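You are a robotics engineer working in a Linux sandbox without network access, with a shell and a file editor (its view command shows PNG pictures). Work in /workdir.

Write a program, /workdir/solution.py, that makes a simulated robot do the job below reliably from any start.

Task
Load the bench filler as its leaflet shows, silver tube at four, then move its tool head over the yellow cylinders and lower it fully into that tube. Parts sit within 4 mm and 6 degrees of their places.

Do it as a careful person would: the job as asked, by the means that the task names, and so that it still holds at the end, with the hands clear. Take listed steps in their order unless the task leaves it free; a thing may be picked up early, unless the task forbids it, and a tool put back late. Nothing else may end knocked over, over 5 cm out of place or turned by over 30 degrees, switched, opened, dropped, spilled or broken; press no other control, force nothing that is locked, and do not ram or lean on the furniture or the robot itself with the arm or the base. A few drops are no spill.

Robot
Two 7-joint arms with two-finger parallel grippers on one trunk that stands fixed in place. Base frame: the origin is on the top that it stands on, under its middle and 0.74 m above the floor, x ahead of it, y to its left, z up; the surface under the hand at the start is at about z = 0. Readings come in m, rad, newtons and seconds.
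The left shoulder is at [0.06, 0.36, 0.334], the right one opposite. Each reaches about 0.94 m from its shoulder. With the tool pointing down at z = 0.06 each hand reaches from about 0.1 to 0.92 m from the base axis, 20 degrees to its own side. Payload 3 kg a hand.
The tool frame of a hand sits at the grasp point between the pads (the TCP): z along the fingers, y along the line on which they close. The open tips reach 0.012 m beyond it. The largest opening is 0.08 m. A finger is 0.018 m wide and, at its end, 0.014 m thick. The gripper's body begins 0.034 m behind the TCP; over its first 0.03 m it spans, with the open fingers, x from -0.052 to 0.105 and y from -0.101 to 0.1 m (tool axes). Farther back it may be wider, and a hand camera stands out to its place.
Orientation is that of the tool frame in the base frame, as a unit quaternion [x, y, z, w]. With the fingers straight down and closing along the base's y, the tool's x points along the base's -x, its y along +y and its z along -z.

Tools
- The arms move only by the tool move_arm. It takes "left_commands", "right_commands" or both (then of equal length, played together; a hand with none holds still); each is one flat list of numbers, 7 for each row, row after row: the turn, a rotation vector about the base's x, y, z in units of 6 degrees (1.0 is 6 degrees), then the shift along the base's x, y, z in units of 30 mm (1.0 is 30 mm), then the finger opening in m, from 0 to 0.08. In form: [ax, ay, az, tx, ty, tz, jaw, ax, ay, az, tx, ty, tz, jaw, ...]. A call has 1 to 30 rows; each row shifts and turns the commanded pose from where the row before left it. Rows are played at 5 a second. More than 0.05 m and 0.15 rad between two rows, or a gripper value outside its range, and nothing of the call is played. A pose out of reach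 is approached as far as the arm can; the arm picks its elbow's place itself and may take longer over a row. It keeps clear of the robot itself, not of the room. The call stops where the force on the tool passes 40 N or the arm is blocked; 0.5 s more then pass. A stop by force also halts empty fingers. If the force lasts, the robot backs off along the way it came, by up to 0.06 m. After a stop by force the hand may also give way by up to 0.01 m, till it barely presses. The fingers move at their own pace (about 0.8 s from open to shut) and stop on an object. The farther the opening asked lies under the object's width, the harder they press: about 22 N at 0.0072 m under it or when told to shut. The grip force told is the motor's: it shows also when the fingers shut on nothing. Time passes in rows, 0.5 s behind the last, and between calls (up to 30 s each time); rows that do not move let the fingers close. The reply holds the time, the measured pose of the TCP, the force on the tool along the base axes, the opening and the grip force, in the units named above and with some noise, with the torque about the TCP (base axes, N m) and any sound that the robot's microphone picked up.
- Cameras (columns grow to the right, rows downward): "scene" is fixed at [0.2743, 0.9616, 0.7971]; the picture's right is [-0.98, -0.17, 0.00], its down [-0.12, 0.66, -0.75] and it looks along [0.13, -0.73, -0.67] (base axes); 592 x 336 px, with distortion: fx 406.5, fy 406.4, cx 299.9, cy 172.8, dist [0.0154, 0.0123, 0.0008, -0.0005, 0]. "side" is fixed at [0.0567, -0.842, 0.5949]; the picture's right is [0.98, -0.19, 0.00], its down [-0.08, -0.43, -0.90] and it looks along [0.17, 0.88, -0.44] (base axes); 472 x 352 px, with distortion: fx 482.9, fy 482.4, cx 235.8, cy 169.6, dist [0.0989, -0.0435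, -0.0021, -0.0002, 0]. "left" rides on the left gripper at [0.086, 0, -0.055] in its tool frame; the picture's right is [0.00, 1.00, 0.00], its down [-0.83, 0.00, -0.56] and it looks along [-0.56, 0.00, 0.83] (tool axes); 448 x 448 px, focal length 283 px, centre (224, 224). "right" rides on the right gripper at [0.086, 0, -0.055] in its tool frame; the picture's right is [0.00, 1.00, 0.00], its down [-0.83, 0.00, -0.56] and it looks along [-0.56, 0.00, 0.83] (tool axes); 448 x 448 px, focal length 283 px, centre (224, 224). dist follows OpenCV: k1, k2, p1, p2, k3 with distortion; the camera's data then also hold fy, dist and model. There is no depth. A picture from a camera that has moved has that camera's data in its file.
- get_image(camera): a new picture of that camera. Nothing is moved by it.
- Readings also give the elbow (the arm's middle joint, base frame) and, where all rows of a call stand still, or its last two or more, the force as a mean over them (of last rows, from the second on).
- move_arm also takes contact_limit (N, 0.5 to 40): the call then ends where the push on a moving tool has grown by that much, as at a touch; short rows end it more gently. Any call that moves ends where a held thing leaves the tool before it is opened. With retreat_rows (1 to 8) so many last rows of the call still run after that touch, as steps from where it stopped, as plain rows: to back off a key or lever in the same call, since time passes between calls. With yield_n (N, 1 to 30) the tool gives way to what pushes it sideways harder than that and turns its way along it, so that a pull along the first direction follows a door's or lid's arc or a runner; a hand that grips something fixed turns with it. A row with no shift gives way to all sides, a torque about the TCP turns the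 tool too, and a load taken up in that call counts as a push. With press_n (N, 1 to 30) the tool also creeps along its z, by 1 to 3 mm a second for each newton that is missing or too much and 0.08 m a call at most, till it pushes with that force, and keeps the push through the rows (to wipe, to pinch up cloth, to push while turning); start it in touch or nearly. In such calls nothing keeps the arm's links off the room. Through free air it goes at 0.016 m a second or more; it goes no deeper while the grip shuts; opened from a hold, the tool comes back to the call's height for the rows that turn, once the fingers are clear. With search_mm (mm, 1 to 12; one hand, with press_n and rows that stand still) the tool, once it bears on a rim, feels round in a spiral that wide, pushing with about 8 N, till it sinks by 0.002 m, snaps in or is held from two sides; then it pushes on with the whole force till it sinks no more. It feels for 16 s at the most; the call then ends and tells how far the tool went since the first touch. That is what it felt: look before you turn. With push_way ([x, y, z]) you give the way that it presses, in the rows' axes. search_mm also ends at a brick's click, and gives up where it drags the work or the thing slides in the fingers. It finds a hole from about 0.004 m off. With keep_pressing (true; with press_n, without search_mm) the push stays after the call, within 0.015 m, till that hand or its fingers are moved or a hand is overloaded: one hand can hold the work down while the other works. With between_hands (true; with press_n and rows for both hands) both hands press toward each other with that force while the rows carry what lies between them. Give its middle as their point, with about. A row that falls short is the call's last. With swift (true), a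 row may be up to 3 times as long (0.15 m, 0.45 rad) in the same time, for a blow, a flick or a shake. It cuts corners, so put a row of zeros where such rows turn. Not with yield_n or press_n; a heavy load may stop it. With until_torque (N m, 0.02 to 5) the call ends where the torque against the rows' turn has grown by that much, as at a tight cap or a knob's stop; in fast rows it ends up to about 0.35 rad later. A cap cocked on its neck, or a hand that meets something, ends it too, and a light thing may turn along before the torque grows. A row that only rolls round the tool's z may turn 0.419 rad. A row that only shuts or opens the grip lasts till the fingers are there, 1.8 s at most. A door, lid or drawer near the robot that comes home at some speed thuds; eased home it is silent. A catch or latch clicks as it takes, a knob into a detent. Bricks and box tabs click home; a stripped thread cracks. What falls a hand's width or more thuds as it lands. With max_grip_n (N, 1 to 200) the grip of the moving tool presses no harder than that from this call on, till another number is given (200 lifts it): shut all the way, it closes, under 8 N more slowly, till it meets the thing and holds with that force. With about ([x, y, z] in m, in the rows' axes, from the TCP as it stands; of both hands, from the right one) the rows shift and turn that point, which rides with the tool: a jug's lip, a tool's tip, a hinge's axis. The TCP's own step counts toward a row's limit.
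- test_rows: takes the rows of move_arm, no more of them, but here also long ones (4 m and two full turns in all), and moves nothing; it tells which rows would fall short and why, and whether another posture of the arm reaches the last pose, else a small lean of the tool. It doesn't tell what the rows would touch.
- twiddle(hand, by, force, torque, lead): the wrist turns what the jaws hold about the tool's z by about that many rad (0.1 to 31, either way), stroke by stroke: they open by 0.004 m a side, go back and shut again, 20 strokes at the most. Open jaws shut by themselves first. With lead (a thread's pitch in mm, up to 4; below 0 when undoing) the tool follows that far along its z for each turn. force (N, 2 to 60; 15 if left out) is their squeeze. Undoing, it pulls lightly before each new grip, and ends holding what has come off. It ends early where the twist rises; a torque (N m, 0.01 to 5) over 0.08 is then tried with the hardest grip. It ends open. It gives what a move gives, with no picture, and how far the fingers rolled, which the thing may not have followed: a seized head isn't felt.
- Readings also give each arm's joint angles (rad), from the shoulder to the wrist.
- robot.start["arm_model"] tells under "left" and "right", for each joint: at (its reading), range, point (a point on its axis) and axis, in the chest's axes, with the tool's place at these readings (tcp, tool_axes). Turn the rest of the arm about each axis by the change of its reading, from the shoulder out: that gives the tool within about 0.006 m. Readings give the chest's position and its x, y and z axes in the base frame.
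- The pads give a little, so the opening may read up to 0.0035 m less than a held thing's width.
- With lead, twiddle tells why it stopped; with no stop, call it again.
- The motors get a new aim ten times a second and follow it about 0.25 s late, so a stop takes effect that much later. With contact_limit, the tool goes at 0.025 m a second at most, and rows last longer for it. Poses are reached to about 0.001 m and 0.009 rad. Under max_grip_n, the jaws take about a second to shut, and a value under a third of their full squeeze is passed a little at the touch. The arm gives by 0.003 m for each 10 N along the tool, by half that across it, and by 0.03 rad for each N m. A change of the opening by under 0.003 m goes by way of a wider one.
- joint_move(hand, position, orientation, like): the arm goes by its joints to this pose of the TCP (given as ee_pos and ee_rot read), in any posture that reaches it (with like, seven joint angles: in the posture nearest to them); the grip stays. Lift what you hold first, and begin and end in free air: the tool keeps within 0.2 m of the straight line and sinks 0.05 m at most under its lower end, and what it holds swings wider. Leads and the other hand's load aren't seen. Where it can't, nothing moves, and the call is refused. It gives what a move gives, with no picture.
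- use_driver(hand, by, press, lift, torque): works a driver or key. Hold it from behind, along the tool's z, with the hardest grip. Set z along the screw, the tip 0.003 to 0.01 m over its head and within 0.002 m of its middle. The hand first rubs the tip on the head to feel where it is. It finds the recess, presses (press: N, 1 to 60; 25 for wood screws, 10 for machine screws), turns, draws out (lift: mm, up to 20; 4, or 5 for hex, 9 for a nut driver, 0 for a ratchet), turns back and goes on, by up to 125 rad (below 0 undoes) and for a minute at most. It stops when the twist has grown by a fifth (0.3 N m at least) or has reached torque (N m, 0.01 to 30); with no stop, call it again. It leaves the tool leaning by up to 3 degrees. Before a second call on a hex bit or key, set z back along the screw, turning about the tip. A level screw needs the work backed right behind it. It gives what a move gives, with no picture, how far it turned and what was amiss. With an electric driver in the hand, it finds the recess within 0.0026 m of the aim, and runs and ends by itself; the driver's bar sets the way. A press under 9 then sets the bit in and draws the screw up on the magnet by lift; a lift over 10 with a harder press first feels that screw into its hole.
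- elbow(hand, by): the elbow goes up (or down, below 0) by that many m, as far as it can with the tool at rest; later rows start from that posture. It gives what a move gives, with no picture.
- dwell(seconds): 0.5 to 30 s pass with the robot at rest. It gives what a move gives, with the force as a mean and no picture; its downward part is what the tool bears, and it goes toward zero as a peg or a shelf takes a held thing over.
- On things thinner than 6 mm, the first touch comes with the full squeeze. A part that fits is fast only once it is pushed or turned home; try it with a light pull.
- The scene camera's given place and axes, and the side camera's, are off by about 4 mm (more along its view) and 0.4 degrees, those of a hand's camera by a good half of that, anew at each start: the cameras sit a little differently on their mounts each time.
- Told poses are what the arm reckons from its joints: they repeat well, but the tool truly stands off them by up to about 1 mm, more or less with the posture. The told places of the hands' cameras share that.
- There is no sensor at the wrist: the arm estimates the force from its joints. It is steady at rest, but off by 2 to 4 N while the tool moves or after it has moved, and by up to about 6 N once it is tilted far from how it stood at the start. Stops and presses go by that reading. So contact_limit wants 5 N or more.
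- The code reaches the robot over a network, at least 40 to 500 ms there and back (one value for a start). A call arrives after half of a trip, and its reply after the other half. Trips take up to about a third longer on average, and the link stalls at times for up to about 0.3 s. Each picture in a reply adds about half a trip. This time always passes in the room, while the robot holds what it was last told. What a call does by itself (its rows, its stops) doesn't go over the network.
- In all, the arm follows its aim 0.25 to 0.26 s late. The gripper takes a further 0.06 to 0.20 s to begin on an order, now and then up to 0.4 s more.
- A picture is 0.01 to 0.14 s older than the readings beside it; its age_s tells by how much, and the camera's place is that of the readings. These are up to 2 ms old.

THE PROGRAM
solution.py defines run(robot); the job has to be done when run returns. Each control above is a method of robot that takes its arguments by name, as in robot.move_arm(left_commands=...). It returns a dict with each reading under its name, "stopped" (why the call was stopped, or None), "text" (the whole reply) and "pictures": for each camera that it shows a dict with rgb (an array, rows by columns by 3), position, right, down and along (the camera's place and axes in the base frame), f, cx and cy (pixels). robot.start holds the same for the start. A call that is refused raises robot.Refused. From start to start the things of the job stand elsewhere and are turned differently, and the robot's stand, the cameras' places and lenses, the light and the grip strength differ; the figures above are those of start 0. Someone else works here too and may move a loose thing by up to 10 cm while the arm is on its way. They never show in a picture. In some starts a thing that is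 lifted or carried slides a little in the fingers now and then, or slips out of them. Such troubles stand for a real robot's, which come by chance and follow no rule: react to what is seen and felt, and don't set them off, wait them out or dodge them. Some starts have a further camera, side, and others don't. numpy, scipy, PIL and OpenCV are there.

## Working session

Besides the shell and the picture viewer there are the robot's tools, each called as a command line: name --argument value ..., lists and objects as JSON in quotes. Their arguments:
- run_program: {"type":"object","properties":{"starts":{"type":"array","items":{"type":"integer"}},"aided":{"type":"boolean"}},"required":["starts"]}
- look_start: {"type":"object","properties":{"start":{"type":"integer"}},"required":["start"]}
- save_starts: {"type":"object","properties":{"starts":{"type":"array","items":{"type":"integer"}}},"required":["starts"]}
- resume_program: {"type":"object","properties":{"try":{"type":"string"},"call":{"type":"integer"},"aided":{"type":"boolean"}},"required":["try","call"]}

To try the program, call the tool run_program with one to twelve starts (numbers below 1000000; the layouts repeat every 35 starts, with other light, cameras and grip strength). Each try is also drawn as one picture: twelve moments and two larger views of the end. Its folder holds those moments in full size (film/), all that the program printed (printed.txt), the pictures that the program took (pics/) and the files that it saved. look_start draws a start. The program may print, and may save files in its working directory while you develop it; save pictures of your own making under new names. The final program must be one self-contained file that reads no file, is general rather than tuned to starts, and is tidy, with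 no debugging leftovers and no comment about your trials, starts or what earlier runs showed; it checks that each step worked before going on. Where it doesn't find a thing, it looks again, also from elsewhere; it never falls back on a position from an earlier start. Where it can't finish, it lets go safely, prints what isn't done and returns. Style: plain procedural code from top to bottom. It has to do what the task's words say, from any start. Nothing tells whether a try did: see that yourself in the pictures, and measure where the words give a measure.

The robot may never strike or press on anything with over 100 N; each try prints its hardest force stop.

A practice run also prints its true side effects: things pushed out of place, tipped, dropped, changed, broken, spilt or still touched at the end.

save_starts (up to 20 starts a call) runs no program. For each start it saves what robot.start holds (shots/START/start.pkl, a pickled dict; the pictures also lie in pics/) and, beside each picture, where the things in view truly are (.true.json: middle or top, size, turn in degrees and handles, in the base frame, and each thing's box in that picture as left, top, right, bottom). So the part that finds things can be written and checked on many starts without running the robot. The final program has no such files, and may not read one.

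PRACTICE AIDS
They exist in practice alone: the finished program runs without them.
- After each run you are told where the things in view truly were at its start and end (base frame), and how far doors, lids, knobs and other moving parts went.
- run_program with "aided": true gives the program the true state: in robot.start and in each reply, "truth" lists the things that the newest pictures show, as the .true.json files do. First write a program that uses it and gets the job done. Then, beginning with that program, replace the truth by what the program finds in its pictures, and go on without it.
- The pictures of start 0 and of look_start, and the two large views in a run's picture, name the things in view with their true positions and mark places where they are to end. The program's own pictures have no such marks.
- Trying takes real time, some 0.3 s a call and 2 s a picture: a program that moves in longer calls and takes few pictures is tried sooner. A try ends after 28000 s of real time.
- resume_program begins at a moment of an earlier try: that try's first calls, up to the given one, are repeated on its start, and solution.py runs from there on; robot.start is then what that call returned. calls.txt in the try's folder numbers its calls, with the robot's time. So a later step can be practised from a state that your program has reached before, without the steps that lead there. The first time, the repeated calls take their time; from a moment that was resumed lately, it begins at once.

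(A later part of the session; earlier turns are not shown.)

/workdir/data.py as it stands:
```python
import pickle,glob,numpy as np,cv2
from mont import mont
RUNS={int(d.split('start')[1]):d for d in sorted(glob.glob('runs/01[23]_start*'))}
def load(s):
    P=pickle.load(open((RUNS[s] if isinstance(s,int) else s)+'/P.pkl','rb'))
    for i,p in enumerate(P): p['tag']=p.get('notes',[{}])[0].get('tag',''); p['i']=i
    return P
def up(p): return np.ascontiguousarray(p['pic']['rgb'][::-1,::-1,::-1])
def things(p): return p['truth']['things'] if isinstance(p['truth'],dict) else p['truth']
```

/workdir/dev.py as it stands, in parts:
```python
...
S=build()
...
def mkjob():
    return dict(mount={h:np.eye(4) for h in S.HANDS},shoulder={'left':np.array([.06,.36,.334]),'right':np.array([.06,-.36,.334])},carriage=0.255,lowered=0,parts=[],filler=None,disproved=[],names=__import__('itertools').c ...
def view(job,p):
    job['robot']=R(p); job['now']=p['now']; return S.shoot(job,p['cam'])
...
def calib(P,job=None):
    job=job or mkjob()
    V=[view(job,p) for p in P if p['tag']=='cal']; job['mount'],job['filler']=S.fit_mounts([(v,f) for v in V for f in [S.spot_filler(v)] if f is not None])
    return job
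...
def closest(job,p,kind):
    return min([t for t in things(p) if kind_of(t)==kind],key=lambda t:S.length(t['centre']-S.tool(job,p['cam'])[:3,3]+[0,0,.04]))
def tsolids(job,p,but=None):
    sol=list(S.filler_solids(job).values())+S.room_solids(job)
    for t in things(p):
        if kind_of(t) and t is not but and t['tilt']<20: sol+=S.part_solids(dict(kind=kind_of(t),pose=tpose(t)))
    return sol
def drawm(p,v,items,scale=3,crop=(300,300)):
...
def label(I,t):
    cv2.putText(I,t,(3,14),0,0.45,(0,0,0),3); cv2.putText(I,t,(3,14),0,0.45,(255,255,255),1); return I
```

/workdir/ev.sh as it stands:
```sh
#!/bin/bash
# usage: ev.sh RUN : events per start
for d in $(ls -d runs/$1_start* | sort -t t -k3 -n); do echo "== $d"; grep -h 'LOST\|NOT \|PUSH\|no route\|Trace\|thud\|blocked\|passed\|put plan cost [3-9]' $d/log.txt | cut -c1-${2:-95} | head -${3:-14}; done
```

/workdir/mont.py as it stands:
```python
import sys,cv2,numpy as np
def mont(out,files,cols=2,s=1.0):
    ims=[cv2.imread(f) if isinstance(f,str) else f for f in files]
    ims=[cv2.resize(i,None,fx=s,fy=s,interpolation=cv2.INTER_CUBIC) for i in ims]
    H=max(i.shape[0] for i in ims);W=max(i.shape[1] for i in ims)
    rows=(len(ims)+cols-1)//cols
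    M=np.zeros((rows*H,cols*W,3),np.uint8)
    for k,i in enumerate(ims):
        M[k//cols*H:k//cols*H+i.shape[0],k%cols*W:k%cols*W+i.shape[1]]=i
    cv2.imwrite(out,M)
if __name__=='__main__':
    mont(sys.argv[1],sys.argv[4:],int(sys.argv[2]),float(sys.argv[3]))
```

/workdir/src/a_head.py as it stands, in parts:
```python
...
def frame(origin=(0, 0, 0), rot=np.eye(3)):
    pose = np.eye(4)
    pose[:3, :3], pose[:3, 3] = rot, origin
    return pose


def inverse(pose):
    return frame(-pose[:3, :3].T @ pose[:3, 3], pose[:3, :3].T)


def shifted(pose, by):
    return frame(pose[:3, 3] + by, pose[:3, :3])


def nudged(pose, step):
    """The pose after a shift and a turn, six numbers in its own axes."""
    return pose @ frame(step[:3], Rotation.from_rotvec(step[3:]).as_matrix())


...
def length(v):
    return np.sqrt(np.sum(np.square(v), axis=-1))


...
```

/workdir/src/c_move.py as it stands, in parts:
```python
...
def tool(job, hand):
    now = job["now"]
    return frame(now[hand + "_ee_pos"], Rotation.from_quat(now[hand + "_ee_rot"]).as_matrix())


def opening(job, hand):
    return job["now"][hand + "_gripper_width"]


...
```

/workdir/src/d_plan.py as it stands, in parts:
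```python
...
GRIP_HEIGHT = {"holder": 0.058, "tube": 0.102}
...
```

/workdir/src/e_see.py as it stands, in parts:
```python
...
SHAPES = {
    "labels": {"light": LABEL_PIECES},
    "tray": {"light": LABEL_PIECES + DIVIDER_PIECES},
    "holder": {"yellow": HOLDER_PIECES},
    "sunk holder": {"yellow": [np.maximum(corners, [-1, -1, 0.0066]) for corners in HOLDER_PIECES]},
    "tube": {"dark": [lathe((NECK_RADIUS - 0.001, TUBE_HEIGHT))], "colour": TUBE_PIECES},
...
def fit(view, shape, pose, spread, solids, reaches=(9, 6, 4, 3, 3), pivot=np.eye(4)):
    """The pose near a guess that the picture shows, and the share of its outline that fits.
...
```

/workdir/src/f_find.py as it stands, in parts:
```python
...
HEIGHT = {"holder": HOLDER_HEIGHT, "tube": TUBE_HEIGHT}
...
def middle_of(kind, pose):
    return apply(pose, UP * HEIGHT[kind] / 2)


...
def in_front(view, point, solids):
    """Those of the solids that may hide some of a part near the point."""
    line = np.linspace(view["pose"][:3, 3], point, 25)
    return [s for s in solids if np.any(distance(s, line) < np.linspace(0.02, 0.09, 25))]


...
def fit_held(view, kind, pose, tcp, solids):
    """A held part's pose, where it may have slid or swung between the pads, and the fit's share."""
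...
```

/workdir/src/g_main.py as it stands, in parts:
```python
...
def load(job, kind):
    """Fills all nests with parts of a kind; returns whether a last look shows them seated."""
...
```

run_program --starts '[2,4,5,6,7,8,9,10]' --aided true

```text
start 2: the program ran to its end; ended at 806 s after 385 calls; force stops 1, the hardest at 40 N; side effects: none; picture: runs/018_start2/film.png
truly, at the start (base frame, m): small yellow cylinder middle [0.224, -0.049, 0.035], turned -133.0 degrees; short black tube middle [0.239, 0.57, 0.063], turned -90.0 degrees; small yellow cylinder middle [0.257, -0.149, 0.035], turned -101.0 degrees; short black tube middle [0.471, 0.57, 0.063], turned -90.0 degrees; small yellow cylinder middle [0.376, -0.099, 0.035], turned -92.0 degrees; short black tube middle [0.355, 0.57, 0.063], turned -90.0 degrees; small yellow cylinder middle [0.358, -0.207, 0.035], turned 54.0 degrees; short silver tube middle [0.297, 0.57, 0.063], turned -90.0 degrees; small yellow cylinder middle [0.455, -0.057, 0.035], turned 93.0 degrees; short black tube middle [0.413, 0.57, 0.063], turned -90.0 degrees; hose chart middle [0.624, -0.54, 0.133], turned -90.0 degrees; filler leaflet middle [0.614, 0.02, 0.133], turned -90.0 degrees; yellow hose plug middle [0.375, -0.37, 0.008], turned -90.0 degrees; blue hose plug middle [0.375, -0.43, 0.008], turned -90.0 degrees; yellow hose plug middle [0.375, -0.29, 0.008], turned -90.0 degrees; blue hose plug middle [0.375, -0.51, 0.008], turned -90.0 degrees
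truly, at the end (base frame, m): small yellow cylinder middle [0.36, 0.347, 0.051], turned 0.0 degrees; short black tube middle [0.269, 0.456, 0.013], turned -178.0 degrees; small yellow cylinder middle [0.359, 0.118, 0.051], turned 90.0 degrees; short black tube middle [0.36, 0.269, 0.086], turned -138.0 degrees; small yellow cylinder middle [0.361, 0.194, 0.051], turned 0.0 degrees; short black tube middle [0.36, 0.043, 0.086], turned -105.0 degrees; small yellow cylinder middle [0.36, 0.043, 0.051], turned 180.0 degrees; short silver tube middle [0.359, 0.119, 0.086], turned 170.0 degrees; small yellow cylinder middle [0.361, 0.27, 0.051], turned 1.0 degrees; short black tube middle [0.36, 0.194, 0.086], turned -167.0 degrees; filler tool head middle [0.361, 0.45, 0.249], slid to -0.0 (shut 0.0, open 0.04); filler carriage middle [0.415, 0.45, 0.182], slid to 0.0 (shut 0.0, open 0.407)
truly, parts that move: filler tool head slides from 0 (shut) to 40 (open) mm: 0 at the start, 0 to 0 on the way, -0 at the end; filler carriage slides from 0 (shut) to 407 (open) mm: 0 at the start, 0 to 0 on the way, 0 at the end
Not done: setting the tubes into the holders; sliding the head to four; lowering the head into the silver tube

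start 4: the program ran to its end; ended at 584 s after 352 calls; force stops 0; side effects: none; picture: runs/018_start4/film.png
truly, at the start (base frame, m): small yellow cylinder middle [0.142, 0.072, 0.035], turned -177.0 degrees; short black tube middle [0.239, 0.57, 0.063], turned -90.0 degrees; small yellow cylinder middle [0.242, -0.076, 0.035], turned 13.0 degrees; short black tube middle [0.471, 0.57, 0.063], turned -90.0 degrees; small yellow cylinder middle [0.351, -0.071, 0.035], turned 166.0 degrees; short black tube middle [0.355, 0.57, 0.063], turned -90.0 degrees; small yellow cylinder middle [0.382, -0.209, 0.035], turned 42.0 degrees; short silver tube middle [0.297, 0.57, 0.063], turned -90.0 degrees; small yellow cylinder middle [0.432, -0.094, 0.035], turned -93.0 degrees; short black tube middle [0.413, 0.57, 0.063], turned -90.0 degrees; yellow hose plug middle [0.375, -0.29, 0.008], turned -90.0 degrees; hose chart middle [0.624, -0.54, 0.133], turned -90.0 degrees; filler carriage middle [0.415, 0.45, 0.182], slid to 0.0 (shut 0.0, open 0.407); filler tool head middle [0.361, 0.45, 0.249], slid to 0.0 (shut 0.0, open 0.04); filler leaflet middle [0.599, 0.018, 0.133], turned -94.0 degrees
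truly, at the end (base frame, m): small yellow cylinder middle [0.359, 0.347, 0.051], turned 0.0 degrees; short black tube middle [0.359, 0.348, 0.086], turned 180.0 degrees; small yellow cylinder middle [0.36, 0.195, 0.051], turned 90.0 degrees; short black tube middle [0.36, 0.271, 0.086], turned -137.0 degrees; small yellow cylinder middle [0.36, 0.271, 0.051], turned -179.0 degrees; short black tube middle [0.359, 0.044, 0.086], turned -105.0 degrees; small yellow cylinder middle [0.36, 0.044, 0.051], turned 90.0 degrees; short silver tube middle [0.359, 0.119, 0.086], turned -175.0 degrees; small yellow cylinder middle [0.359, 0.118, 0.051], turned -90.0 degrees; short black tube middle [0.36, 0.195, 0.086], turned -166.0 degrees
truly, parts that move: filler carriage slides from 0 (shut) to 407 (open) mm: 0 at the start, 0 to 331.3 on the way, 331.3 at the end; filler tool head slides from 0 (shut) to 40 (open) mm: 0 at the start, 0 to 40 on the way, 40 at the end
Done: the filler is loaded and its head is down in the silver tube.

start 5: the program ran to its end; ended at 590 s after 379 calls; force stops 0; side effects: none; picture: runs/018_start5/film.png
truly, at the start (base frame, m): small yellow cylinder middle [0.177, -0.038, 0.035], turned 56.0 degrees; short black tube middle [0.239, 0.57, 0.063], turned -90.0 degrees; small yellow cylinder middle [0.205, -0.126, 0.035], turned -97.0 degrees; short black tube middle [0.471, 0.57, 0.063], turned -90.0 degrees; small yellow cylinder middle [0.418, -0.107, 0.035], turned 170.0 degrees; short black tube middle [0.355, 0.57, 0.063], turned -90.0 degrees; small yellow cylinder middle [0.303, -0.238, 0.035], turned -71.0 degrees; short silver tube middle [0.297, 0.57, 0.063], turned -90.0 degrees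; small yellow cylinder middle [0.437, -0.186, 0.035], turned 3.0 degrees; short black tube middle [0.413, 0.57, 0.063], turned -90.0 degrees; hose chart middle [0.624, -0.54, 0.133], turned -90.0 degrees; filler leaflet middle [0.59, 0.089, 0.133], turned -94.0 degrees; yellow hose plug middle [0.375, -0.37, 0.008], turned -90.0 degrees; blue hose plug middle [0.375, -0.43, 0.008], turned -90.0 degrees; yellow hose plug middle [0.375, -0.29, 0.008], turned -90.0 degrees; blue hose plug middle [0.375, -0.51, 0.008], turned -90.0 degrees
truly, at the end (base frame, m): small yellow cylinder middle [0.36, 0.346, 0.051], turned 180.0 degrees; short black tube middle [0.36, 0.347, 0.086], turned 173.0 degrees; small yellow cylinder middle [0.36, 0.194, 0.051], turned 0.0 degrees; short black tube middle [0.358, 0.27, 0.086], turned -135.0 degrees; small yellow cylinder middle [0.359, 0.271, 0.051], turned -90.0 degrees; short black tube middle [0.359, 0.044, 0.086], turned -105.0 degrees; small yellow cylinder middle [0.36, 0.043, 0.051], turned -90.0 degrees; short silver tube middle [0.36, 0.118, 0.086], turned 165.0 degrees; small yellow cylinder middle [0.359, 0.119, 0.051], turned 90.0 degrees; short black tube middle [0.359, 0.194, 0.086], turned -168.0 degrees
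truly, parts that move: filler tool head slides from 0 (shut) to 40 (open) mm: 0 at the start, 0 to 40 on the way, 40 at the end; filler carriage slides from 0 (shut) to 407 (open) mm: 0 at the start, 0 to 331.2 on the way, 331.2 at the end
Done: the filler is loaded and its head is down in the silver tube.

start 6: the program ran to its end; ended at 554 s after 364 calls; force stops 0; side effects: none; picture: runs/018_start6/film.png
truly, at the start (base frame, m): small yellow cylinder middle [0.235, -0.109, 0.035], turned 3.0 degrees; short black tube middle [0.239, 0.47, 0.063], turned -90.0 degrees; small yellow cylinder middle [0.219, -0.222, 0.035], turned 163.0 degrees; short black tube middle [0.471, 0.47, 0.063], turned -90.0 degrees; small yellow cylinder middle [0.343, -0.175, 0.035], turned -91.0 degrees; short black tube middle [0.355, 0.47, 0.063], turned -90.0 degrees; small yellow cylinder middle [0.324, -0.282, 0.035], turned -113.0 degrees; short silver tube middle [0.297, 0.47, 0.063], turned -90.0 degrees; small yellow cylinder middle [0.428, -0.194, 0.035], turned -97.0 degrees; short black tube middle [0.413, 0.47, 0.063], turned -90.0 degrees; filler leaflet middle [0.59, -0.053, 0.133], turned -91.0 degrees; yellow hose plug middle [0.375, -0.47, 0.008], turned -90.0 degrees; yellow hose plug middle [0.375, -0.39, 0.008], turned -90.0 degrees; blue hose plug middle [0.375, -0.53, 0.008], turned -90.0 degrees; yellow air hose middle [0.27, -0.43, 0.003]; blue hose plug middle [0.375, -0.61, 0.008], turned -90.0 degrees
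truly, at the end (base frame, m): small yellow cylinder middle [0.361, 0.096, 0.051], turned 90.0 degrees; short black tube middle [0.36, 0.247, 0.086], turned 30.0 degrees; small yellow cylinder middle [0.36, 0.019, 0.051], turned -90.0 degrees; short black tube middle [0.36, 0.171, 0.086], turned -116.0 degrees; small yellow cylinder middle [0.359, 0.247, 0.051], turned 90.0 degrees; short black tube middle [0.36, -0.057, 0.086], turned -150.0 degrees; small yellow cylinder middle [0.36, -0.057, 0.051], turned -90.0 degrees; short silver tube middle [0.36, 0.019, 0.086], turned -120.0 degrees; small yellow cylinder middle [0.36, 0.171, 0.051], turned 1.0 degrees; short black tube middle [0.361, 0.096, 0.086], turned -167.0 degrees
truly, parts that move: filler tool head slides from 0 (shut) to 40 (open) mm: 0 at the start, 0 to 40 on the way, 40 at the end; filler carriage slides from 0 (shut) to 407 (open) mm: 0 at the start, 0 to 331.2 on the way, 331.1 at the end
Done: the filler is loaded and its head is down in the silver tube.

start 7: the program ran to its end; ended at 654 s after 354 calls; force stops 0; side effects: none; picture: runs/018_start7/film.png
truly, at the start (base frame, m): small yellow cylinder middle [0.133, -0.013, 0.035], turned -47.0 degrees; short black tube middle [0.239, 0.57, 0.063], turned -90.0 degrees; small yellow cylinder middle [0.248, -0.176, 0.035], turned -78.0 degrees; short black tube middle [0.471, 0.57, 0.063], turned -90.0 degrees; small yellow cylinder middle [0.34, -0.066, 0.035], turned -166.0 degrees; short black tube middle [0.355, 0.57, 0.063], turned -90.0 degrees; small yellow cylinder middle [0.391, -0.201, 0.035], turned -24.0 degrees; short silver tube middle [0.297, 0.57, 0.063], turned -90.0 degrees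; small yellow cylinder middle [0.433, -0.081, 0.035], turned -34.0 degrees; short black tube middle [0.413, 0.57, 0.063], turned -90.0 degrees; filler tool head middle [0.361, 0.45, 0.249], slid to 0.0 (shut 0.0, open 0.04); filler carriage middle [0.415, 0.45, 0.182], slid to 0.0 (shut 0.0, open 0.407); hose chart middle [0.624, -0.54, 0.133], turned -90.0 degrees; yellow hose plug middle [0.375, -0.37, 0.008], turned -90.0 degrees; yellow hose plug middle [0.375, -0.29, 0.008], turned -90.0 degrees; blue hose plug middle [0.375, -0.43, 0.008], turned -90.0 degrees
truly, at the end (base frame, m): small yellow cylinder middle [0.361, 0.194, 0.051], turned -180.0 degrees; short black tube middle [0.36, 0.347, 0.086], turned 180.0 degrees; small yellow cylinder middle [0.359, 0.119, 0.051], turned 90.0 degrees; short black tube middle [0.358, 0.272, 0.086], turned -118.0 degrees; small yellow cylinder middle [0.359, 0.347, 0.051], turned 0.0 degrees; short black tube middle [0.359, 0.043, 0.086], turned -105.0 degrees; small yellow cylinder middle [0.359, 0.043, 0.051], turned 0.0 degrees; short silver tube middle [0.359, 0.119, 0.086], turned -180.0 degrees; small yellow cylinder middle [0.359, 0.271, 0.051], turned 1.0 degrees; short black tube middle [0.361, 0.193, 0.086], turned -167.0 degrees
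truly, parts that move: filler tool head slides from 0 (shut) to 40 (open) mm: 0 at the start, 0 to 40 on the way, 40 at the end; filler carriage slides from 0 (shut) to 407 (open) mm: 0 at the start, 0 to 331.3 on the way, 331.3 at the end
Done: the filler is loaded and its head is down in the silver tube.

start 8: the program ran to its end; ended at 587 s after 362 calls; force stops 0; side effects: none; picture: runs/018_start8/film.png
truly, at the start (base frame, m): small yellow cylinder middle [0.262, -0.039, 0.035], turned 7.0 degrees; short black tube middle [0.239, 0.57, 0.063], turned -90.0 degrees; small yellow cylinder middle [0.101, -0.168, 0.035], turned 166.0 degrees; short black tube middle [0.471, 0.57, 0.063], turned -90.0 degrees; small yellow cylinder middle [0.35, -0.066, 0.035], turned 178.0 degrees; short black tube middle [0.355, 0.57, 0.063], turned -90.0 degrees; small yellow cylinder middle [0.296, -0.216, 0.035], turned 150.0 degrees; short silver tube middle [0.297, 0.57, 0.063], turned -90.0 degrees; small yellow cylinder middle [0.437, -0.168, 0.035], turned 88.0 degrees; short black tube middle [0.413, 0.57, 0.063], turned -90.0 degrees; filler leaflet middle [0.614, 0.02, 0.133], turned -90.0 degrees; hose chart middle [0.624, -0.54, 0.133], turned -90.0 degrees; yellow hose plug middle [0.375, -0.37, 0.008], turned -90.0 degrees; yellow hose plug middle [0.375, -0.29, 0.008], turned -90.0 degrees; blue hose plug middle [0.375, -0.43, 0.008], turned -90.0 degrees; filler tool head middle [0.361, 0.45, 0.249], slid to 0.0 (shut 0.0, open 0.04)
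truly, at the end (base frame, m): small yellow cylinder middle [0.36, 0.347, 0.051], turned 90.0 degrees; short black tube middle [0.36, 0.347, 0.086], turned -180.0 degrees; small yellow cylinder middle [0.36, 0.042, 0.051], turned -90.0 degrees; short black tube middle [0.36, 0.27, 0.086], turned -132.0 degrees; small yellow cylinder middle [0.361, 0.27, 0.051], turned -90.0 degrees; short black tube middle [0.36, 0.043, 0.086], turned -120.0 degrees; small yellow cylinder middle [0.359, 0.118, 0.051], turned 0.0 degrees; short silver tube middle [0.358, 0.118, 0.086], turned -115.0 degrees; small yellow cylinder middle [0.36, 0.195, 0.051], turned -179.0 degrees; short black tube middle [0.36, 0.194, 0.086], turned -165.0 degrees
truly, parts that move: filler tool head slides from 0 (shut) to 40 (open) mm: 0 at the start, 0 to 40 on the way, 40 at the end; filler carriage slides from 0 (shut) to 407 (open) mm: 0 at the start, 0 to 331.3 on the way, 331.3 at the end
Done: the filler is loaded and its head is down in the silver tube.

start 9: the program ran to its end; ended at 574 s after 388 calls; force stops 0; side effects: none; picture: runs/018_start9/film.png
truly, at the start (base frame, m): small yellow cylinder middle [0.167, -0.081, 0.035], turned -108.0 degrees; short black tube middle [0.239, 0.57, 0.063], turned -90.0 degrees; small yellow cylinder middle [0.188, -0.226, 0.035], turned 39.0 degrees; short black tube middle [0.471, 0.57, 0.063], turned -90.0 degrees; small yellow cylinder middle [0.282, -0.082, 0.035], turned -73.0 degrees; short black tube middle [0.355, 0.57, 0.063], turned -90.0 degrees; small yellow cylinder middle [0.352, -0.197, 0.035], turned -47.0 degrees; short silver tube middle [0.297, 0.57, 0.063], turned -90.0 degrees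; small yellow cylinder middle [0.43, -0.08, 0.035], turned -70.0 degrees; short black tube middle [0.413, 0.57, 0.063], turned -90.0 degrees; filler tool head middle [0.361, 0.45, 0.249], slid to 0.0 (shut 0.0, open 0.04); filler carriage middle [0.415, 0.45, 0.182], slid to 0.0 (shut 0.0, open 0.407); hose chart middle [0.624, -0.54, 0.133], turned -90.0 degrees; yellow hose plug middle [0.375, -0.37, 0.008], turned -90.0 degrees; blue hose plug middle [0.375, -0.43, 0.008], turned -90.0 degrees; yellow hose plug middle [0.375, -0.29, 0.008], turned -90.0 degrees
truly, at the end (base frame, m): small yellow cylinder middle [0.36, 0.195, 0.051], turned 1.0 degrees; short black tube middle [0.361, 0.346, 0.086], turned -179.0 degrees; small yellow cylinder middle [0.36, 0.043, 0.051], turned 90.0 degrees; short black tube middle [0.359, 0.27, 0.086], turned -131.0 degrees; small yellow cylinder middle [0.36, 0.271, 0.051], turned 1.0 degrees; short black tube middle [0.359, 0.044, 0.086], turned -105.0 degrees; small yellow cylinder middle [0.361, 0.12, 0.051], turned -90.0 degrees; short silver tube middle [0.361, 0.119, 0.086], turned -180.0 degrees; small yellow cylinder middle [0.361, 0.346, 0.051], turned -90.0 degrees; short black tube middle [0.359, 0.195, 0.086], turned -166.0 degrees
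truly, parts that move: filler tool head slides from 0 (shut) to 40 (open) mm: 0 at the start, 0 to 40 on the way, 40 at the end; filler carriage slides from 0 (shut) to 407 (open) mm: 0 at the start, 0 to 331.3 on the way, 331.2 at the end
Done: the filler is loaded and its head is down in the silver tube.

start 10: the program ran to its end; ended at 651 s after 370 calls; force stops 0; side effects: none; picture: runs/018_start10/film.png
truly, at the start (base frame, m): small yellow cylinder middle [0.24, 0.03, 0.035], turned -163.0 degrees; short black tube middle [0.239, 0.62, 0.063], turned -90.0 degrees; small yellow cylinder middle [0.247, -0.191, 0.035], turned -116.0 degrees; short black tube middle [0.471, 0.62, 0.063], turned -90.0 degrees; small yellow cylinder middle [0.352, -0.015, 0.035], turned -105.0 degrees; short black tube middle [0.355, 0.62, 0.063], turned -90.0 degrees; small yellow cylinder middle [0.343, -0.109, 0.035], turned -22.0 degrees; short silver tube middle [0.297, 0.62, 0.063], turned -90.0 degrees; small yellow cylinder middle [0.443, -0.042, 0.035], turned 8.0 degrees; short black tube middle [0.413, 0.62, 0.063], turned -90.0 degrees; filler leaflet middle [0.611, 0.101, 0.133], turned -90.0 degrees; yellow hose plug middle [0.375, -0.24, 0.008], turned -90.0 degrees; yellow hose plug middle [0.375, -0.32, 0.008], turned -90.0 degrees; filler tool head middle [0.361, 0.5, 0.249], slid to 0.0 (shut 0.0, open 0.04); filler carriage middle [0.415, 0.5, 0.182], slid to 0.0 (shut 0.0, open 0.407); blue hose plug middle [0.375, -0.38, 0.008], turned -90.0 degrees
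truly, at the end (base frame, m): small yellow cylinder middle [0.36, 0.321, 0.051], turned -89.0 degrees; short black tube middle [0.36, 0.396, 0.086], turned 135.0 degrees; small yellow cylinder middle [0.36, 0.093, 0.051], turned -89.0 degrees; short black tube middle [0.359, 0.321, 0.086], turned -131.0 degrees; small yellow cylinder middle [0.359, 0.396, 0.051], turned 90.0 degrees; short black tube middle [0.36, 0.092, 0.086], turned 174.0 degrees; small yellow cylinder middle [0.359, 0.169, 0.051], turned 90.0 degrees; short silver tube middle [0.359, 0.169, 0.086], turned -135.0 degrees; small yellow cylinder middle [0.361, 0.244, 0.051], turned 0.0 degrees; short black tube middle [0.36, 0.244, 0.086], turned 179.0 degrees
truly, parts that move: filler tool head slides from 0 (shut) to 40 (open) mm: 0 at the start, 0 to 40 on the way, 40 at the end; filler carriage slides from 0 (shut) to 407 (open) mm: 0 at the start, 0 to 330.9 on the way, 330.8 at the end
Done: the filler is loaded and its head is down in the silver tube.
```

```bash
cd /workdir; ./ev.sh 018; grep -v ' locate \| check ' runs/018_start2/log.txt | awk '/LOST tube/{f=1} {b[NR]=$0} f&&!n{n=NR} END{for(i=n-14;i<=NR&&i<n+45;i++)print b[i]}' | cut -c1-190
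```

```text
== runs/018_start2
[270 436 p48] LOST tube [0.4708 0.5703 0.1919] 0.0
[321 530 p56] TEXT joint_move stopped (left hand): the held thing left the tool; the commanded 
[321 530 p56] LOST tube [0.2733 0.27   0.3413] 0.0
[324 532 p57] PUSH tube left cost 6.12 [0.2786 0.3133 0.031 ] [ 0.  0. -1.] [-0.0065  0.0697  0
[333 560 p57] TEXT move_arm stopped in row 4 (left hand): the force on the tool passed its limi
[333 560 p57] no route left [-0.756  0.23   0.932  2.841  2.335 -0.234 -2.621] [-1.2584 -1.3937
[333 560 p57] no route left [-0.756  0.23   0.932  2.841  2.335 -0.234 -2.621] [ 0.3659 -1.3991
[333 560 p57] no route left [-0.756  0.23   0.932  2.841  2.335 -0.234 -2.621] [-1.5563 -1.4177
[333 560 p57] no route left [-0.756  0.23   0.932  2.841  2.335 -0.234 -2.621] [ 0.068  -0.663 
[333 560 p57] no route left [-0.756  0.23   0.932  2.841  2.335 -0.234 -2.621] [ 0.8303 -0.6467
[333 560 p57] no route left [-0.756  0.23   0.932  2.841  2.335 -0.234 -2.621] [-0.7  -0.35  0.
[339 603 p58] no route left [-0.752  0.229  0.93   2.843  2.334 -0.234 -2.618] [-0.9999 -0.2736
[339 603 p58] no route left [-0.752  0.229  0.93   2.843  2.334 -0.234 -2.618] [-0.1263 -0.2677
[339 603 p58] no route left [-0.752  0.229  0.93   2.843  2.334 -0.234 -2.618] [-1.6705 -0.3054
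== runs/018_start4
== runs/018_start5
[97 131 p18] LOST holder [0.3289 0.0694 0.1201] 0.0
== runs/018_start6
== runs/018_start7
[226 378 p40] LOST tube [0.4126 0.5717 0.2032] 0.0
== runs/018_start8
== runs/018_start9
[138 173 p27] LOST holder [0.3609 0.1185 0.1244] 0.0
[183 237 p35] LOST holder [ 0.317  -0.0742  0.1058] 0.0
== runs/018_start10
[250 391 p45]   held share 0.79 change [-1.2 -1.7  0.7] [-0.7  0.4  0. ] true [0.359, 0.195, 0.148] err [-0.8 -0.8  2.9] tilt 0.7/1 yaw 0.0
[250 391 p45]   target share 0.92 [0.6 0.1 0. ] [0.3606 0.1952 0.0279]
[253 394 p46]   held share 0.71 change [-1.4 -1.3  0.7] [-0.4  0.5 -0.5] true [0.36, 0.197, 0.148] err [-1.7 -2.5  3.5] tilt 0.8/1 yaw 0.0
[253 394 p46]   target share 0.92 [0.6 0.  0. ] [0.3606 0.1951 0.0279]
[254 395 p46]   before [-1.   0.2 64.9] [0.1  0.32 0.01]
[255 399 p46] TEXT move_arm stopped in row 18 (left hand): the force on the tool changed by as much as was asked; the commanded pose now lies on the row's line, as far along as the tool got 
[256 416 p46] TEXT move_arm None ['the left tool went since the first touch: [0.0018, -0.0025, -0.0019]']
[256 416 p46]   down [ 1.1 -2.6  1.9] [-1.6 -1.3  8.8]
[260 421 p47] CARRY tube 9 left cost 0.66 [0.4716 0.5701 0.1068] [-0.09 -0.33 -0.94] to [0.36   0.2711 0.0279] [-0.28  0.06 -0.27  2.31  0.29  1.05  0.57]
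[262 426 p47]  jm left [0.5605 0.4409 0.21  ] qerr 0.024
[263 427 p47]  jm left [0.4716 0.5701 0.2068] qerr 0.114
[266 430 p48]   adjust [-0.5  0.5 -0. ] [-0. -0.  0.]
[269 435 p48]   forget tube 9 [0.4711 0.5706 0.0623]
[270 436 p48] TEXT move_arm stopped in row 6 (left hand): the held thing left the tool; the commanded pose is now the measured one ['stopped in row 6 (left hand): the held thing left the too
[270 436 p48] LOST tube [0.4708 0.5703 0.1919] 0.0
[275 443 p49]  jm left [0.4452 0.5555 0.2739] qerr 0.036
[276 445 p49] look left [0.4708 0.5703 0.03  ] 0.33
[278 446 p50]   shine [(0.55, 0.93, False)]
[278 446 p50] CARRY tube 12 left cost 0.66 [0.4711 0.5702 0.1068] [-0.09 -0.33 -0.94] to [0.36   0.2711 0.0279] [-0.29  0.06 -0.26  2.31  0.29  1.05  0.57]
[280 450 p50]  jm left [0.4711 0.5702 0.2068] qerr 0.013
[283 452 p51]   adjust [0.1 0.2 0. ] [ 0.  0. -0.]
[286 457 p51]   forget tube 12 [0.4712 0.5704 0.0623]
[287 459 p51] put plan cost 0.29 [ 0.26 -0.42 -0.09  2.76  0.22  1.08  0.57]
[288 461 p51]  jm left [0.4972 0.5708 0.2111] qerr 0.002
[289 463 p51]  jm left [0.4808 0.2791 0.2465] qerr 0.188
[290 464 p51]  jm left [0.3602 0.2717 0.2296] qerr 0.004
[292 466 p52]   held share 0.80 change [-1.3 -0.2  3. ] [ 0.4 -0.4 -0.7] true [0.359, 0.272, 0.186] err [-1.3 -1.1  2.3] tilt 0.5/0 yaw 0.0
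[292 466 p52]   target share 0.87 [-0.3  0.6 -0. ] [0.3597 0.2717 0.0279]
[296 470 p53]   held share 0.70 change [-3.4 -0.3  0.9] [-0.   1.4 -0.1] true [0.36, 0.272, 0.151] err [-2.7 -1.   3.7] tilt 1.6/1 yaw 0.0
[296 470 p53]   target share 0.89 [-0.3  0.8 -0. ] [0.3597 0.2719 0.0279]
[297 471 p53]   before [-0.2 -0.2 67.6] [0.15 0.18 0.03]
[298 472 p53] TEXT move_arm stopped in row 4 (left hand): the force on the tool changed by as much as was asked; the commanded pose now lies on the row's line, as far along as the tool got [
[298 472 p53]   down [ 0.2 -0.2 61.3] [-0.3 -0.3  3.3]
[301 474 p54]   held share 0.76 change [ 3.4  0.5 -0.7] [ 0.1 -1.4 -0.1] true [0.363, 0.273, 0.15] err [-1.8 -0.8  2.4] tilt 1.2/1 yaw 0.0
[301 474 p54]   target share 0.88 [-0.4  0.7 -0. ] [0.3596 0.2718 0.0279]
[302 476 p54]   before [ 0.4  0.3 68.3] [-0.21 -0.28 -0.09]
[303 480 p54] TEXT move_arm stopped in row 18 (left hand): the force on the tool changed by as much as was asked; the commanded pose now lies on the row's line, as far along as the tool got 
[304 498 p54] TEXT move_arm None ['the left tool went since the first touch: [0.0018, -0.0026, -0.002]']
[304 498 p54]   down [ 2.1 -2.5  0.7] [-0.4  0.4  8.8]
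[308 503 p55] CARRY tube 5 left cost 1.95 [0.239  0.57   0.1068] [-0.24 -0.24 -0.94] to [0.3599 0.3471 0.0279] [-0.02 -0.64 -0.88  2.8  -0.49  1.22 -2.79]
[310 508 p55]  jm left [0.3629 0.2708 0.3574] qerr 0.008
[311 513 p55]  jm left [0.239  0.57   0.3368] qerr 0.013
[312 514 p55]  jm left [0.239  0.57   0.2068] qerr 0.005
[315 516 p56]   adjust [-0.4 -0.4  0. ] [-0.  0. -0.]
[318 522 p56]   forget tube 5 [0.2386 0.5696 0.0623]
[319 523 p56] put plan cost 0.87 [ 1.   -0.66 -0.85  2.74 -0.65  1.31 -3.27]
[320 526 p56]  jm left [0.1175 0.5335 0.2868] qerr 0.004
[321 530 p56] TEXT joint_move stopped (left hand): the held thing left the tool; the commanded pose is now the measured one ['heard: thud', 'stopped (left hand): the held thing left the tool
[321 530 p56]  jm left [0.2735 0.2703 0.3413] qerr 0.003
[321 530 p56] LOST tube [0.2733 0.27   0.3413] 0.0
[324 532 p57]   shine [(0.67, 0.83, False)]
[324 532 p57] PUSH tube left cost 6.12 [0.2786 0.3133 0.031 ] [ 0.  0. -1.] [-0.0065  0.0697  0.    ] [-0.95  0.29  1.4   2.83  2.29 -0.39 -2.31]
[326 543 p57]  jm left [ 0.3013 -0.0587  0.3162] qerr 0.039
[327 546 p57]  jm left [ 0.2493 -0.0049  0.1984] qerr 0.088
[328 547 p57]  jm left [0.2883 0.1393 0.1465] qerr 0.033
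[329 549 p57]  jm left [0.2786 0.3133 0.091 ] qerr 0.069
[333 560 p57] TEXT move_arm stopped in row 4 (left hand): the force on the tool passed its limit at 40 N (the readings are from after the stop); the commanded pose is now the measured one ['
[333 560 p57]   forget tube 14 [0.2651 0.4583 0.013 ]
[333 560 p57] no route left [-0.756  0.23   0.932  2.841  2.335 -0.234 -2.621] [-1.2584 -1.3937  0.7438  2.9656  0.7145  1.698  -0.0924]
```

```bash
cd /workdir && for r in 017 018; do echo $r; for d in runs/${r}_*; do awk '/STEP setting the tubes/{f=1} f&&/  down /' $d/log.txt | sed 's/.*down \[//; s/\].*//' | awk '{printf "%s ", $3} END{print ""}'; done; done; cat > t21.py <<'E'
from dev import *
from multiprocessing import Pool
import glob
def one(d):
    P=load(d); job=calib(P); out=[]
    for p in P[:100]:
        if p['tag']!='held tube': continue
        v=view(job,p); h=p['cam']
        if S.opening(job,h)<0.02: continue
        t=closest(job,p,'tube'); tcp=S.tool(job,h); sol=tsolids(job,p,t)
        if t['tilt']>3: continue
        g=S.frame(tcp[:3,3]-[0,0,.102]); pose,sh=S.fit_held(v,'tube',g,tcp,sol); pose2,sh2=S.fit_held(v,'tube',pose,tcp,sol)
        out.append((d,p['i'],sh,*1000*(S.middle_of('tube',pose)-t['centre']),*1000*(S.middle_of('tube',pose2)-t['centre']),*1000*(S.middle_of('tube',g)-t['centre'])))
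        if 'img' in sys.argv: cv2.imwrite(f'v/k/{d[5:]}_{p["i"]}.png',label(drawm(p,v,[('tube',pose,sol)],2,(330,420)),f'{d[5:]} {p["i"]} {sh:.2f} {np.round(out[-1][3:6],1)}'))
    return out
R=Pool(2).map(one,sorted(glob.glob('runs/01[78]_*')))
np.set_printoptions(precision=2)
for r in R:
    A=np.array([x[2:] for x in r]); print(r[0][0][5:],len(A),'share',A[:,0].mean().round(2),'mean',A[:,1:4].mean(0),'sd',A[:,1:4].std(0),'blind',A[:,7:].mean(0))
A=np.array([x[2:] for r in R for x in r]); print('rms',np.sqrt((A**2).mean(0)))
E
rm v/k/*; OMP_NUM_THREADS=1 python t21.py img; python mont.py v/a.png 4 1 v/k/018_start2_4[56].png v/k/018_start2_5[234].png $(ls v/k/018_start[68]_*.png | sed -n '1p;4p;14p')
```

```text
017
0.2 0.6 0.5 0.6 -0.2 
-0.1 0.4 0.3 0.4 -0.4 
-0.2 -0.1 -0. 0.1 -0.4 
-0.1 -0.5 -0.5 
018
2.2 2.8 2.6 1.2 0.6 3. 1.3 3. 0.7 -0.1 
-0.1 2.1 0.1 2.9 58.7 1.9 61.3 0.7 
-0.1 2.2 0.2 61.7 1.4 3.3 1.7 0.5 
-0.3 1.7 61.5 59.1 1.3 0.9 0.4 
1.7 0.4 63. 59.2 0.1 2.8 -0. -0.3 
-0.5 1.5 4.2 1. 3. 2. 0.3 
0.3 2.1 -0.2 3.1 1.5 3.3 1.2 -0.3 
-0.1 1.9 61.6 1.8 2.9 0.9 0.1 
017_start0 10 share 0.83 mean [-0.61 -0.01  1.4 ] sd [0.83 0.83 1.43] blind [ 0.22 -0.07  0.45]
017_start1 10 share 0.85 mean [-0.42 -0.    2.29] sd [0.73 1.29 1.54] blind [ 0.09 -0.04  0.77]
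017_start3 10 share 0.81 mean [-0.86 -0.35  1.75] sd [0.66 0.62 1.09] blind [ 0.11  0.27 -0.1 ]
017_start5 6 share 0.81 mean [-0.59 -1.    0.18] sd [0.73 0.36 1.16] blind [-0.17 -0.57 -1.02]
018_start10 17 share 0.82 mean [-1.12 -0.88  1.71] sd [0.53 0.65 1.21] blind [ 0.29 -0.22 -0.78]
018_start2 13 share 0.8 mean [-0.1  -0.28  1.87] sd [1.11 0.74 0.94] blind [ 0.58  0.28 -0.7 ]
018_start4 14 share 0.81 mean [-0.36  0.09  2.2 ] sd [1.34 0.74 1.23] blind [0.36 0.49 0.34]
018_start5 14 share 0.75 mean [-0.63 -0.46  0.46] sd [1.79 1.13 1.28] blind [ 0.29 -0.16 -1.  ]
018_start6 18 share 0.79 mean [-0.51  0.63  1.57] sd [0.95 0.55 1.04] blind [-0.18  0.14 -0.32]
018_start7 12 share 0.83 mean [-0.51 -0.06  1.3 ] sd [1.1  0.81 1.22] blind [ 0.59  0.46 -0.34]
018_start8 13 share 0.85 mean [-0.72  0.19  1.92] sd [0.94 0.83 1.52] blind [0.55 0.03 1.08]
018_start9 12 share 0.83 mean [-0.35 -0.53  2.31] sd [0.91 0.84 1.38] blind [ 0.48 -0.19  0.45]
rms [0.82 1.22 0.95 2.13 1.42 1.06 2.31 0.74 0.62 0.97]
```

View /workdir/v/a.png

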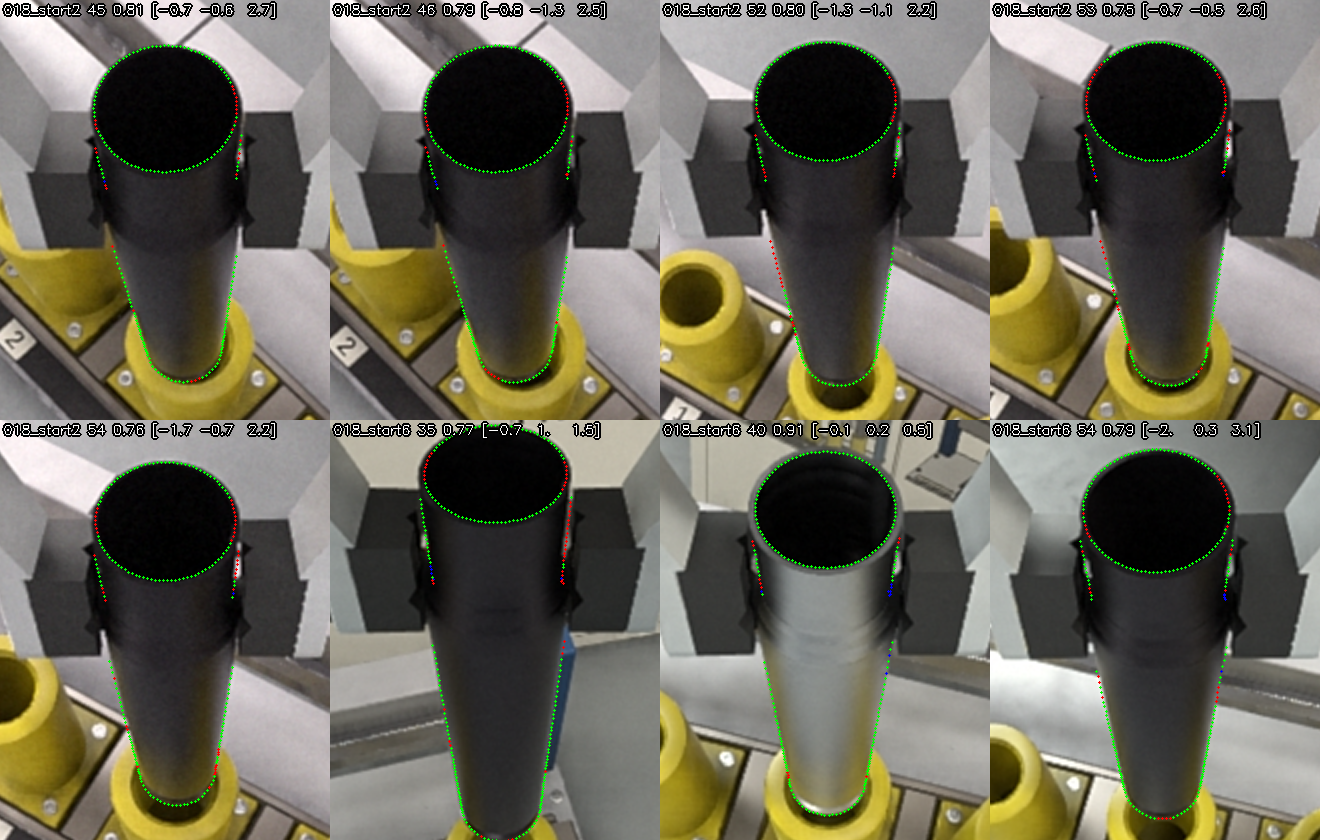

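```bash
cd /workdir && cat > t21.py <<'E'
from dev import *
from multiprocessing import Pool
import glob
from scipy.spatial.transform import Rotation
M=S.SHAPES['tube']
S.SHAPES['rev']={'colour':M['colour'],'dark':M['dark']}; S.SHAPES['col']={'colour':M['colour']}
def fh(view,shape,pose,tcp,solids,spread,reaches,off=(0,0)):
    axes=np.column_stack([np.cross(tcp[:3,1],pose[:3,2]),tcp[:3,1],pose[:3,2]]); pads=S.frame(tcp[:3,3],Rotation.from_matrix(axes).as_matrix())
    return S.fit(view,shape,S.shifted(S.nudged(pads,[0,0,0,0,off[1],0]),-S.UP*off[0])@S.inverse(pads)@pose,spread,solids,reaches,S.inverse(pose)@pads)
W=[0.004,0.0007,0.005,0.015,0.1,0.05]; N=[0.001,0.0005,0.005,0.008,0.1,0.05]; T=[.0003,.0003,.0003,.003,.003,.01]; RE=(16,11,7,4,3,3)
V={f'{sh} {n}':(sh,sp,re,off) for sh in('tube','rev','col') for n,sp,re,off in(('wide',W,RE,(0,0)),('wide off',W,RE,(.003,.05)),('narrow',N,RE,(0,0)),('narrow off',N,RE,(.003,.05)),('tight',T,(3,3),(0,0)))}
def one(d):
    P=load(d); job=calib(P); out=[]
    for p in P[:100]:
        if p['tag']!='held tube' or P[p['i']-1]['tag']=='held tube' and P[p['i']-2]['tag']=='held tube': continue
        v=view(job,p); h=p['cam']
        if S.opening(job,h)<0.02: continue
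        t=closest(job,p,'tube'); tcp=S.tool(job,h); sol=S.in_front(v,t['centre'],tsolids(job,p,t))
        if t['tilt']>3: continue
        g=S.frame(tcp[:3,3]-[0,0,.102])
        for k,(sh,sp,re,off) in V.items():
            pose,s=fh(v,sh,g,tcp,sol,sp,re,off); out.append((t['name'][6]+' '+k,s,*1000*(S.middle_of('tube',pose)-t['centre'])))
    return out
D={}
for r in Pool(2).map(one,sorted(glob.glob('runs/01[78]_*'))):
    for k,*x in r: D.setdefault(k,[]).append(x)
np.set_printoptions(precision=2)
for k in sorted(D): A=np.array(D[k]); print(k.ljust(18),len(A),'share',np.percentile(A[:,0],[5,50]),'mean',A[:,1:].mean(0),'sd',A[:,1:].std(0))
E
OMP_NUM_THREADS=1 python t21.py
```

```text
b col narrow       90 share [0.67 0.85] mean [-0.4  -0.07 -0.28] sd [0.98 1.03 0.73]
b col narrow off   90 share [0.58 0.7 ] mean [-1.1  -0.75 -0.9 ] sd [1.96 1.54 1.84]
b col tight        90 share [0.66 0.85] mean [ 0.24  0.1  -0.12] sd [0.56 0.58 0.74]
b col wide         90 share [0.68 0.85] mean [-0.43 -0.05 -0.31] sd [0.99 1.   0.77]
b col wide off     90 share [0.58 0.7 ] mean [-1.03 -0.61 -1.16] sd [1.87 1.48 2.  ]
b rev narrow       90 share [0.69 0.87] mean [-0.46 -0.05  0.  ] sd [1.   0.95 0.73]
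b rev narrow off   90 share [0.61 0.77] mean [-0.34 -0.31 -0.56] sd [1.38 1.22 1.92]
b rev tight        90 share [0.65 0.85] mean [ 0.24  0.1  -0.1 ] sd [0.56 0.58 0.75]
b rev wide         90 share [0.7  0.87] mean [-0.58 -0.16  0.14] sd [1.15 1.1  0.83]
b rev wide off     90 share [0.59 0.73] mean [-1.29 -0.64 -0.01] sd [2.09 1.53 2.24]
b tube narrow      90 share [0.67 0.78] mean [-0.79 -0.09  1.25] sd [1.19 0.96 1.29]
b tube narrow off  90 share [0.55 0.7 ] mean [-0.77 -0.44  0.73] sd [1.61 1.29 2.34]
b tube tight       90 share [0.55 0.71] mean [0.34 0.17 0.1 ] sd [0.61 0.59 0.68]
b tube wide        90 share [0.65 0.78] mean [-1.29 -0.43  1.84] sd [1.59 1.38 1.73]
b tube wide off    90 share [0.57 0.69] mean [-2.37 -1.    1.96] sd [2.87 1.97 3.17]
s col narrow       24 share [0.71 0.77] mean [ 0.14 -0.01 -0.2 ] sd [0.5  0.46 0.7 ]
s col narrow off   24 share [0.62 0.78] mean [-0.04 -0.21 -0.49] sd [1.07 0.78 0.81]
s col tight        24 share [0.59 0.75] mean [ 0.09 -0.07  0.03] sd [0.51 0.47 1.01]
s col wide         24 share [0.69 0.77] mean [ 0.41  0.24 -0.31] sd [0.79 0.61 1.32]
s col wide off     24 share [0.61 0.76] mean [ 0.48  0.15 -0.92] sd [1.07 0.7  1.91]
s rev narrow       24 share [0.73 0.79] mean [ 0.17 -0.04 -0.51] sd [0.41 0.58 0.85]
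s rev narrow off   24 share [0.62 0.79] mean [-0.02 -0.25 -0.55] sd [1.24 0.86 0.82]
s rev tight        24 share [0.55 0.77] mean [ 0.1  -0.05  0.11] sd [0.5  0.49 0.96]
s rev wide         24 share [0.72 0.8 ] mean [ 0.27 -0.04 -0.84] sd [0.46 0.72 1.02]
s rev wide off     24 share [0.61 0.8 ] mean [-0.04 -0.35 -0.61] sd [1.54 1.08 1.05]
s tube narrow      24 share [0.72 0.83] mean [0.19 0.28 0.88] sd [0.68 0.59 0.85]
s tube narrow off  24 share [0.61 0.84] mean [0.14 0.25 0.82] sd [1.02 0.93 0.85]
s tube tight       24 share [0.42 0.81] mean [ 0.07 -0.07  0.27] sd [0.48 0.56 0.99]
s tube wide        24 share [0.72 0.84] mean [0.27 0.5  1.18] sd [0.82 0.72 1.  ]
s tube wide off    24 share [0.59 0.84] mean [0.05 0.31 1.36] sd [1.83 1.32 0.98]
```

```bash
cd /workdir && cat > t22.py <<'E'
from dev import *
import glob
for d in sorted(sum([glob.glob(f'runs/{a}_*') for a in sys.argv[1:]],[])):
    P=load(d); job=mkjob(); o=[]
    for p in P:
        if not p['tag'].startswith('held'): continue
        job['now']=p['now']; h=p['cam']; w=S.opening(job,h)
        if w<0.02: continue
        k='tube' if w<0.035 else 'holder'; t=closest(job,p,k); e=1000*(t['centre']-S.tool(job,h)[:3,3]+[0,0,S.GRIP_HEIGHT[k]-S.HEIGHT[k]/2])
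        if S.length(e)>2.2 or t['tilt']>2: o.append(f"{p['i']}{k[0]}{np.round(e).astype(int)}t{t['tilt']}w{1000*w:.1f}")
    if o: print(d[5:],' '.join(o[:12]))
E
python t22.py 014 017 018
```

```text
014_start0 28h[ 1  1 -3]t1w44.9 29h[ 0  1 -3]t0w44.9
017_start0 35t[ 0  1 -2]t0w25.0
017_start3 22h[ 1  0 -1]t3w45.6
017_start5 12h[ 2  2 -1]t0w43.9
018_start2 44t[2 2 2]t4w25.0 45t[-1 -1  2]t1w25.0 46t[-1  0  2]t1w25.0
018_start5 51t[2 2 3]t4w25.1 52t[-1  0  3]t1w25.1
018_start6 46t[ 2 -1  0]t2w25.2 48t[ 2 -1  0]t1w25.2 50t[0 1 3]t0w25.5
018_start7 46t[-1 -2 -1]t1w24.6
018_start8 18h[1 1 0]t3w45.5 33h[-2  0  0]t5w45.5 42t[ 0  0 -3]t0w24.8 43t[ 0  1 -2]t1w24.8 44t[-1  0 -3]t1w24.8
018_start9 10h[ 2 -2  1]t0w45.5 11h[ 3 -1  0]t0w45.5 14h[ 2 -2  0]t1w44.6 15h[ 2 -1  0]t0w44.6 16h[ 3 -1  0]t0w44.6 17h[ 3 -1  0]t0w44.6 20h[ 2 -1  0]t0w44.6 21h[ 3 -1  0]t2w44.6 22h[ 3 -1 -1]t0w44.6 23h[ 3 -1  0]t0w44.6 24h[ 3 -1  0]t0w44.6 25h[ 2 -1  0]t1w44.6
```

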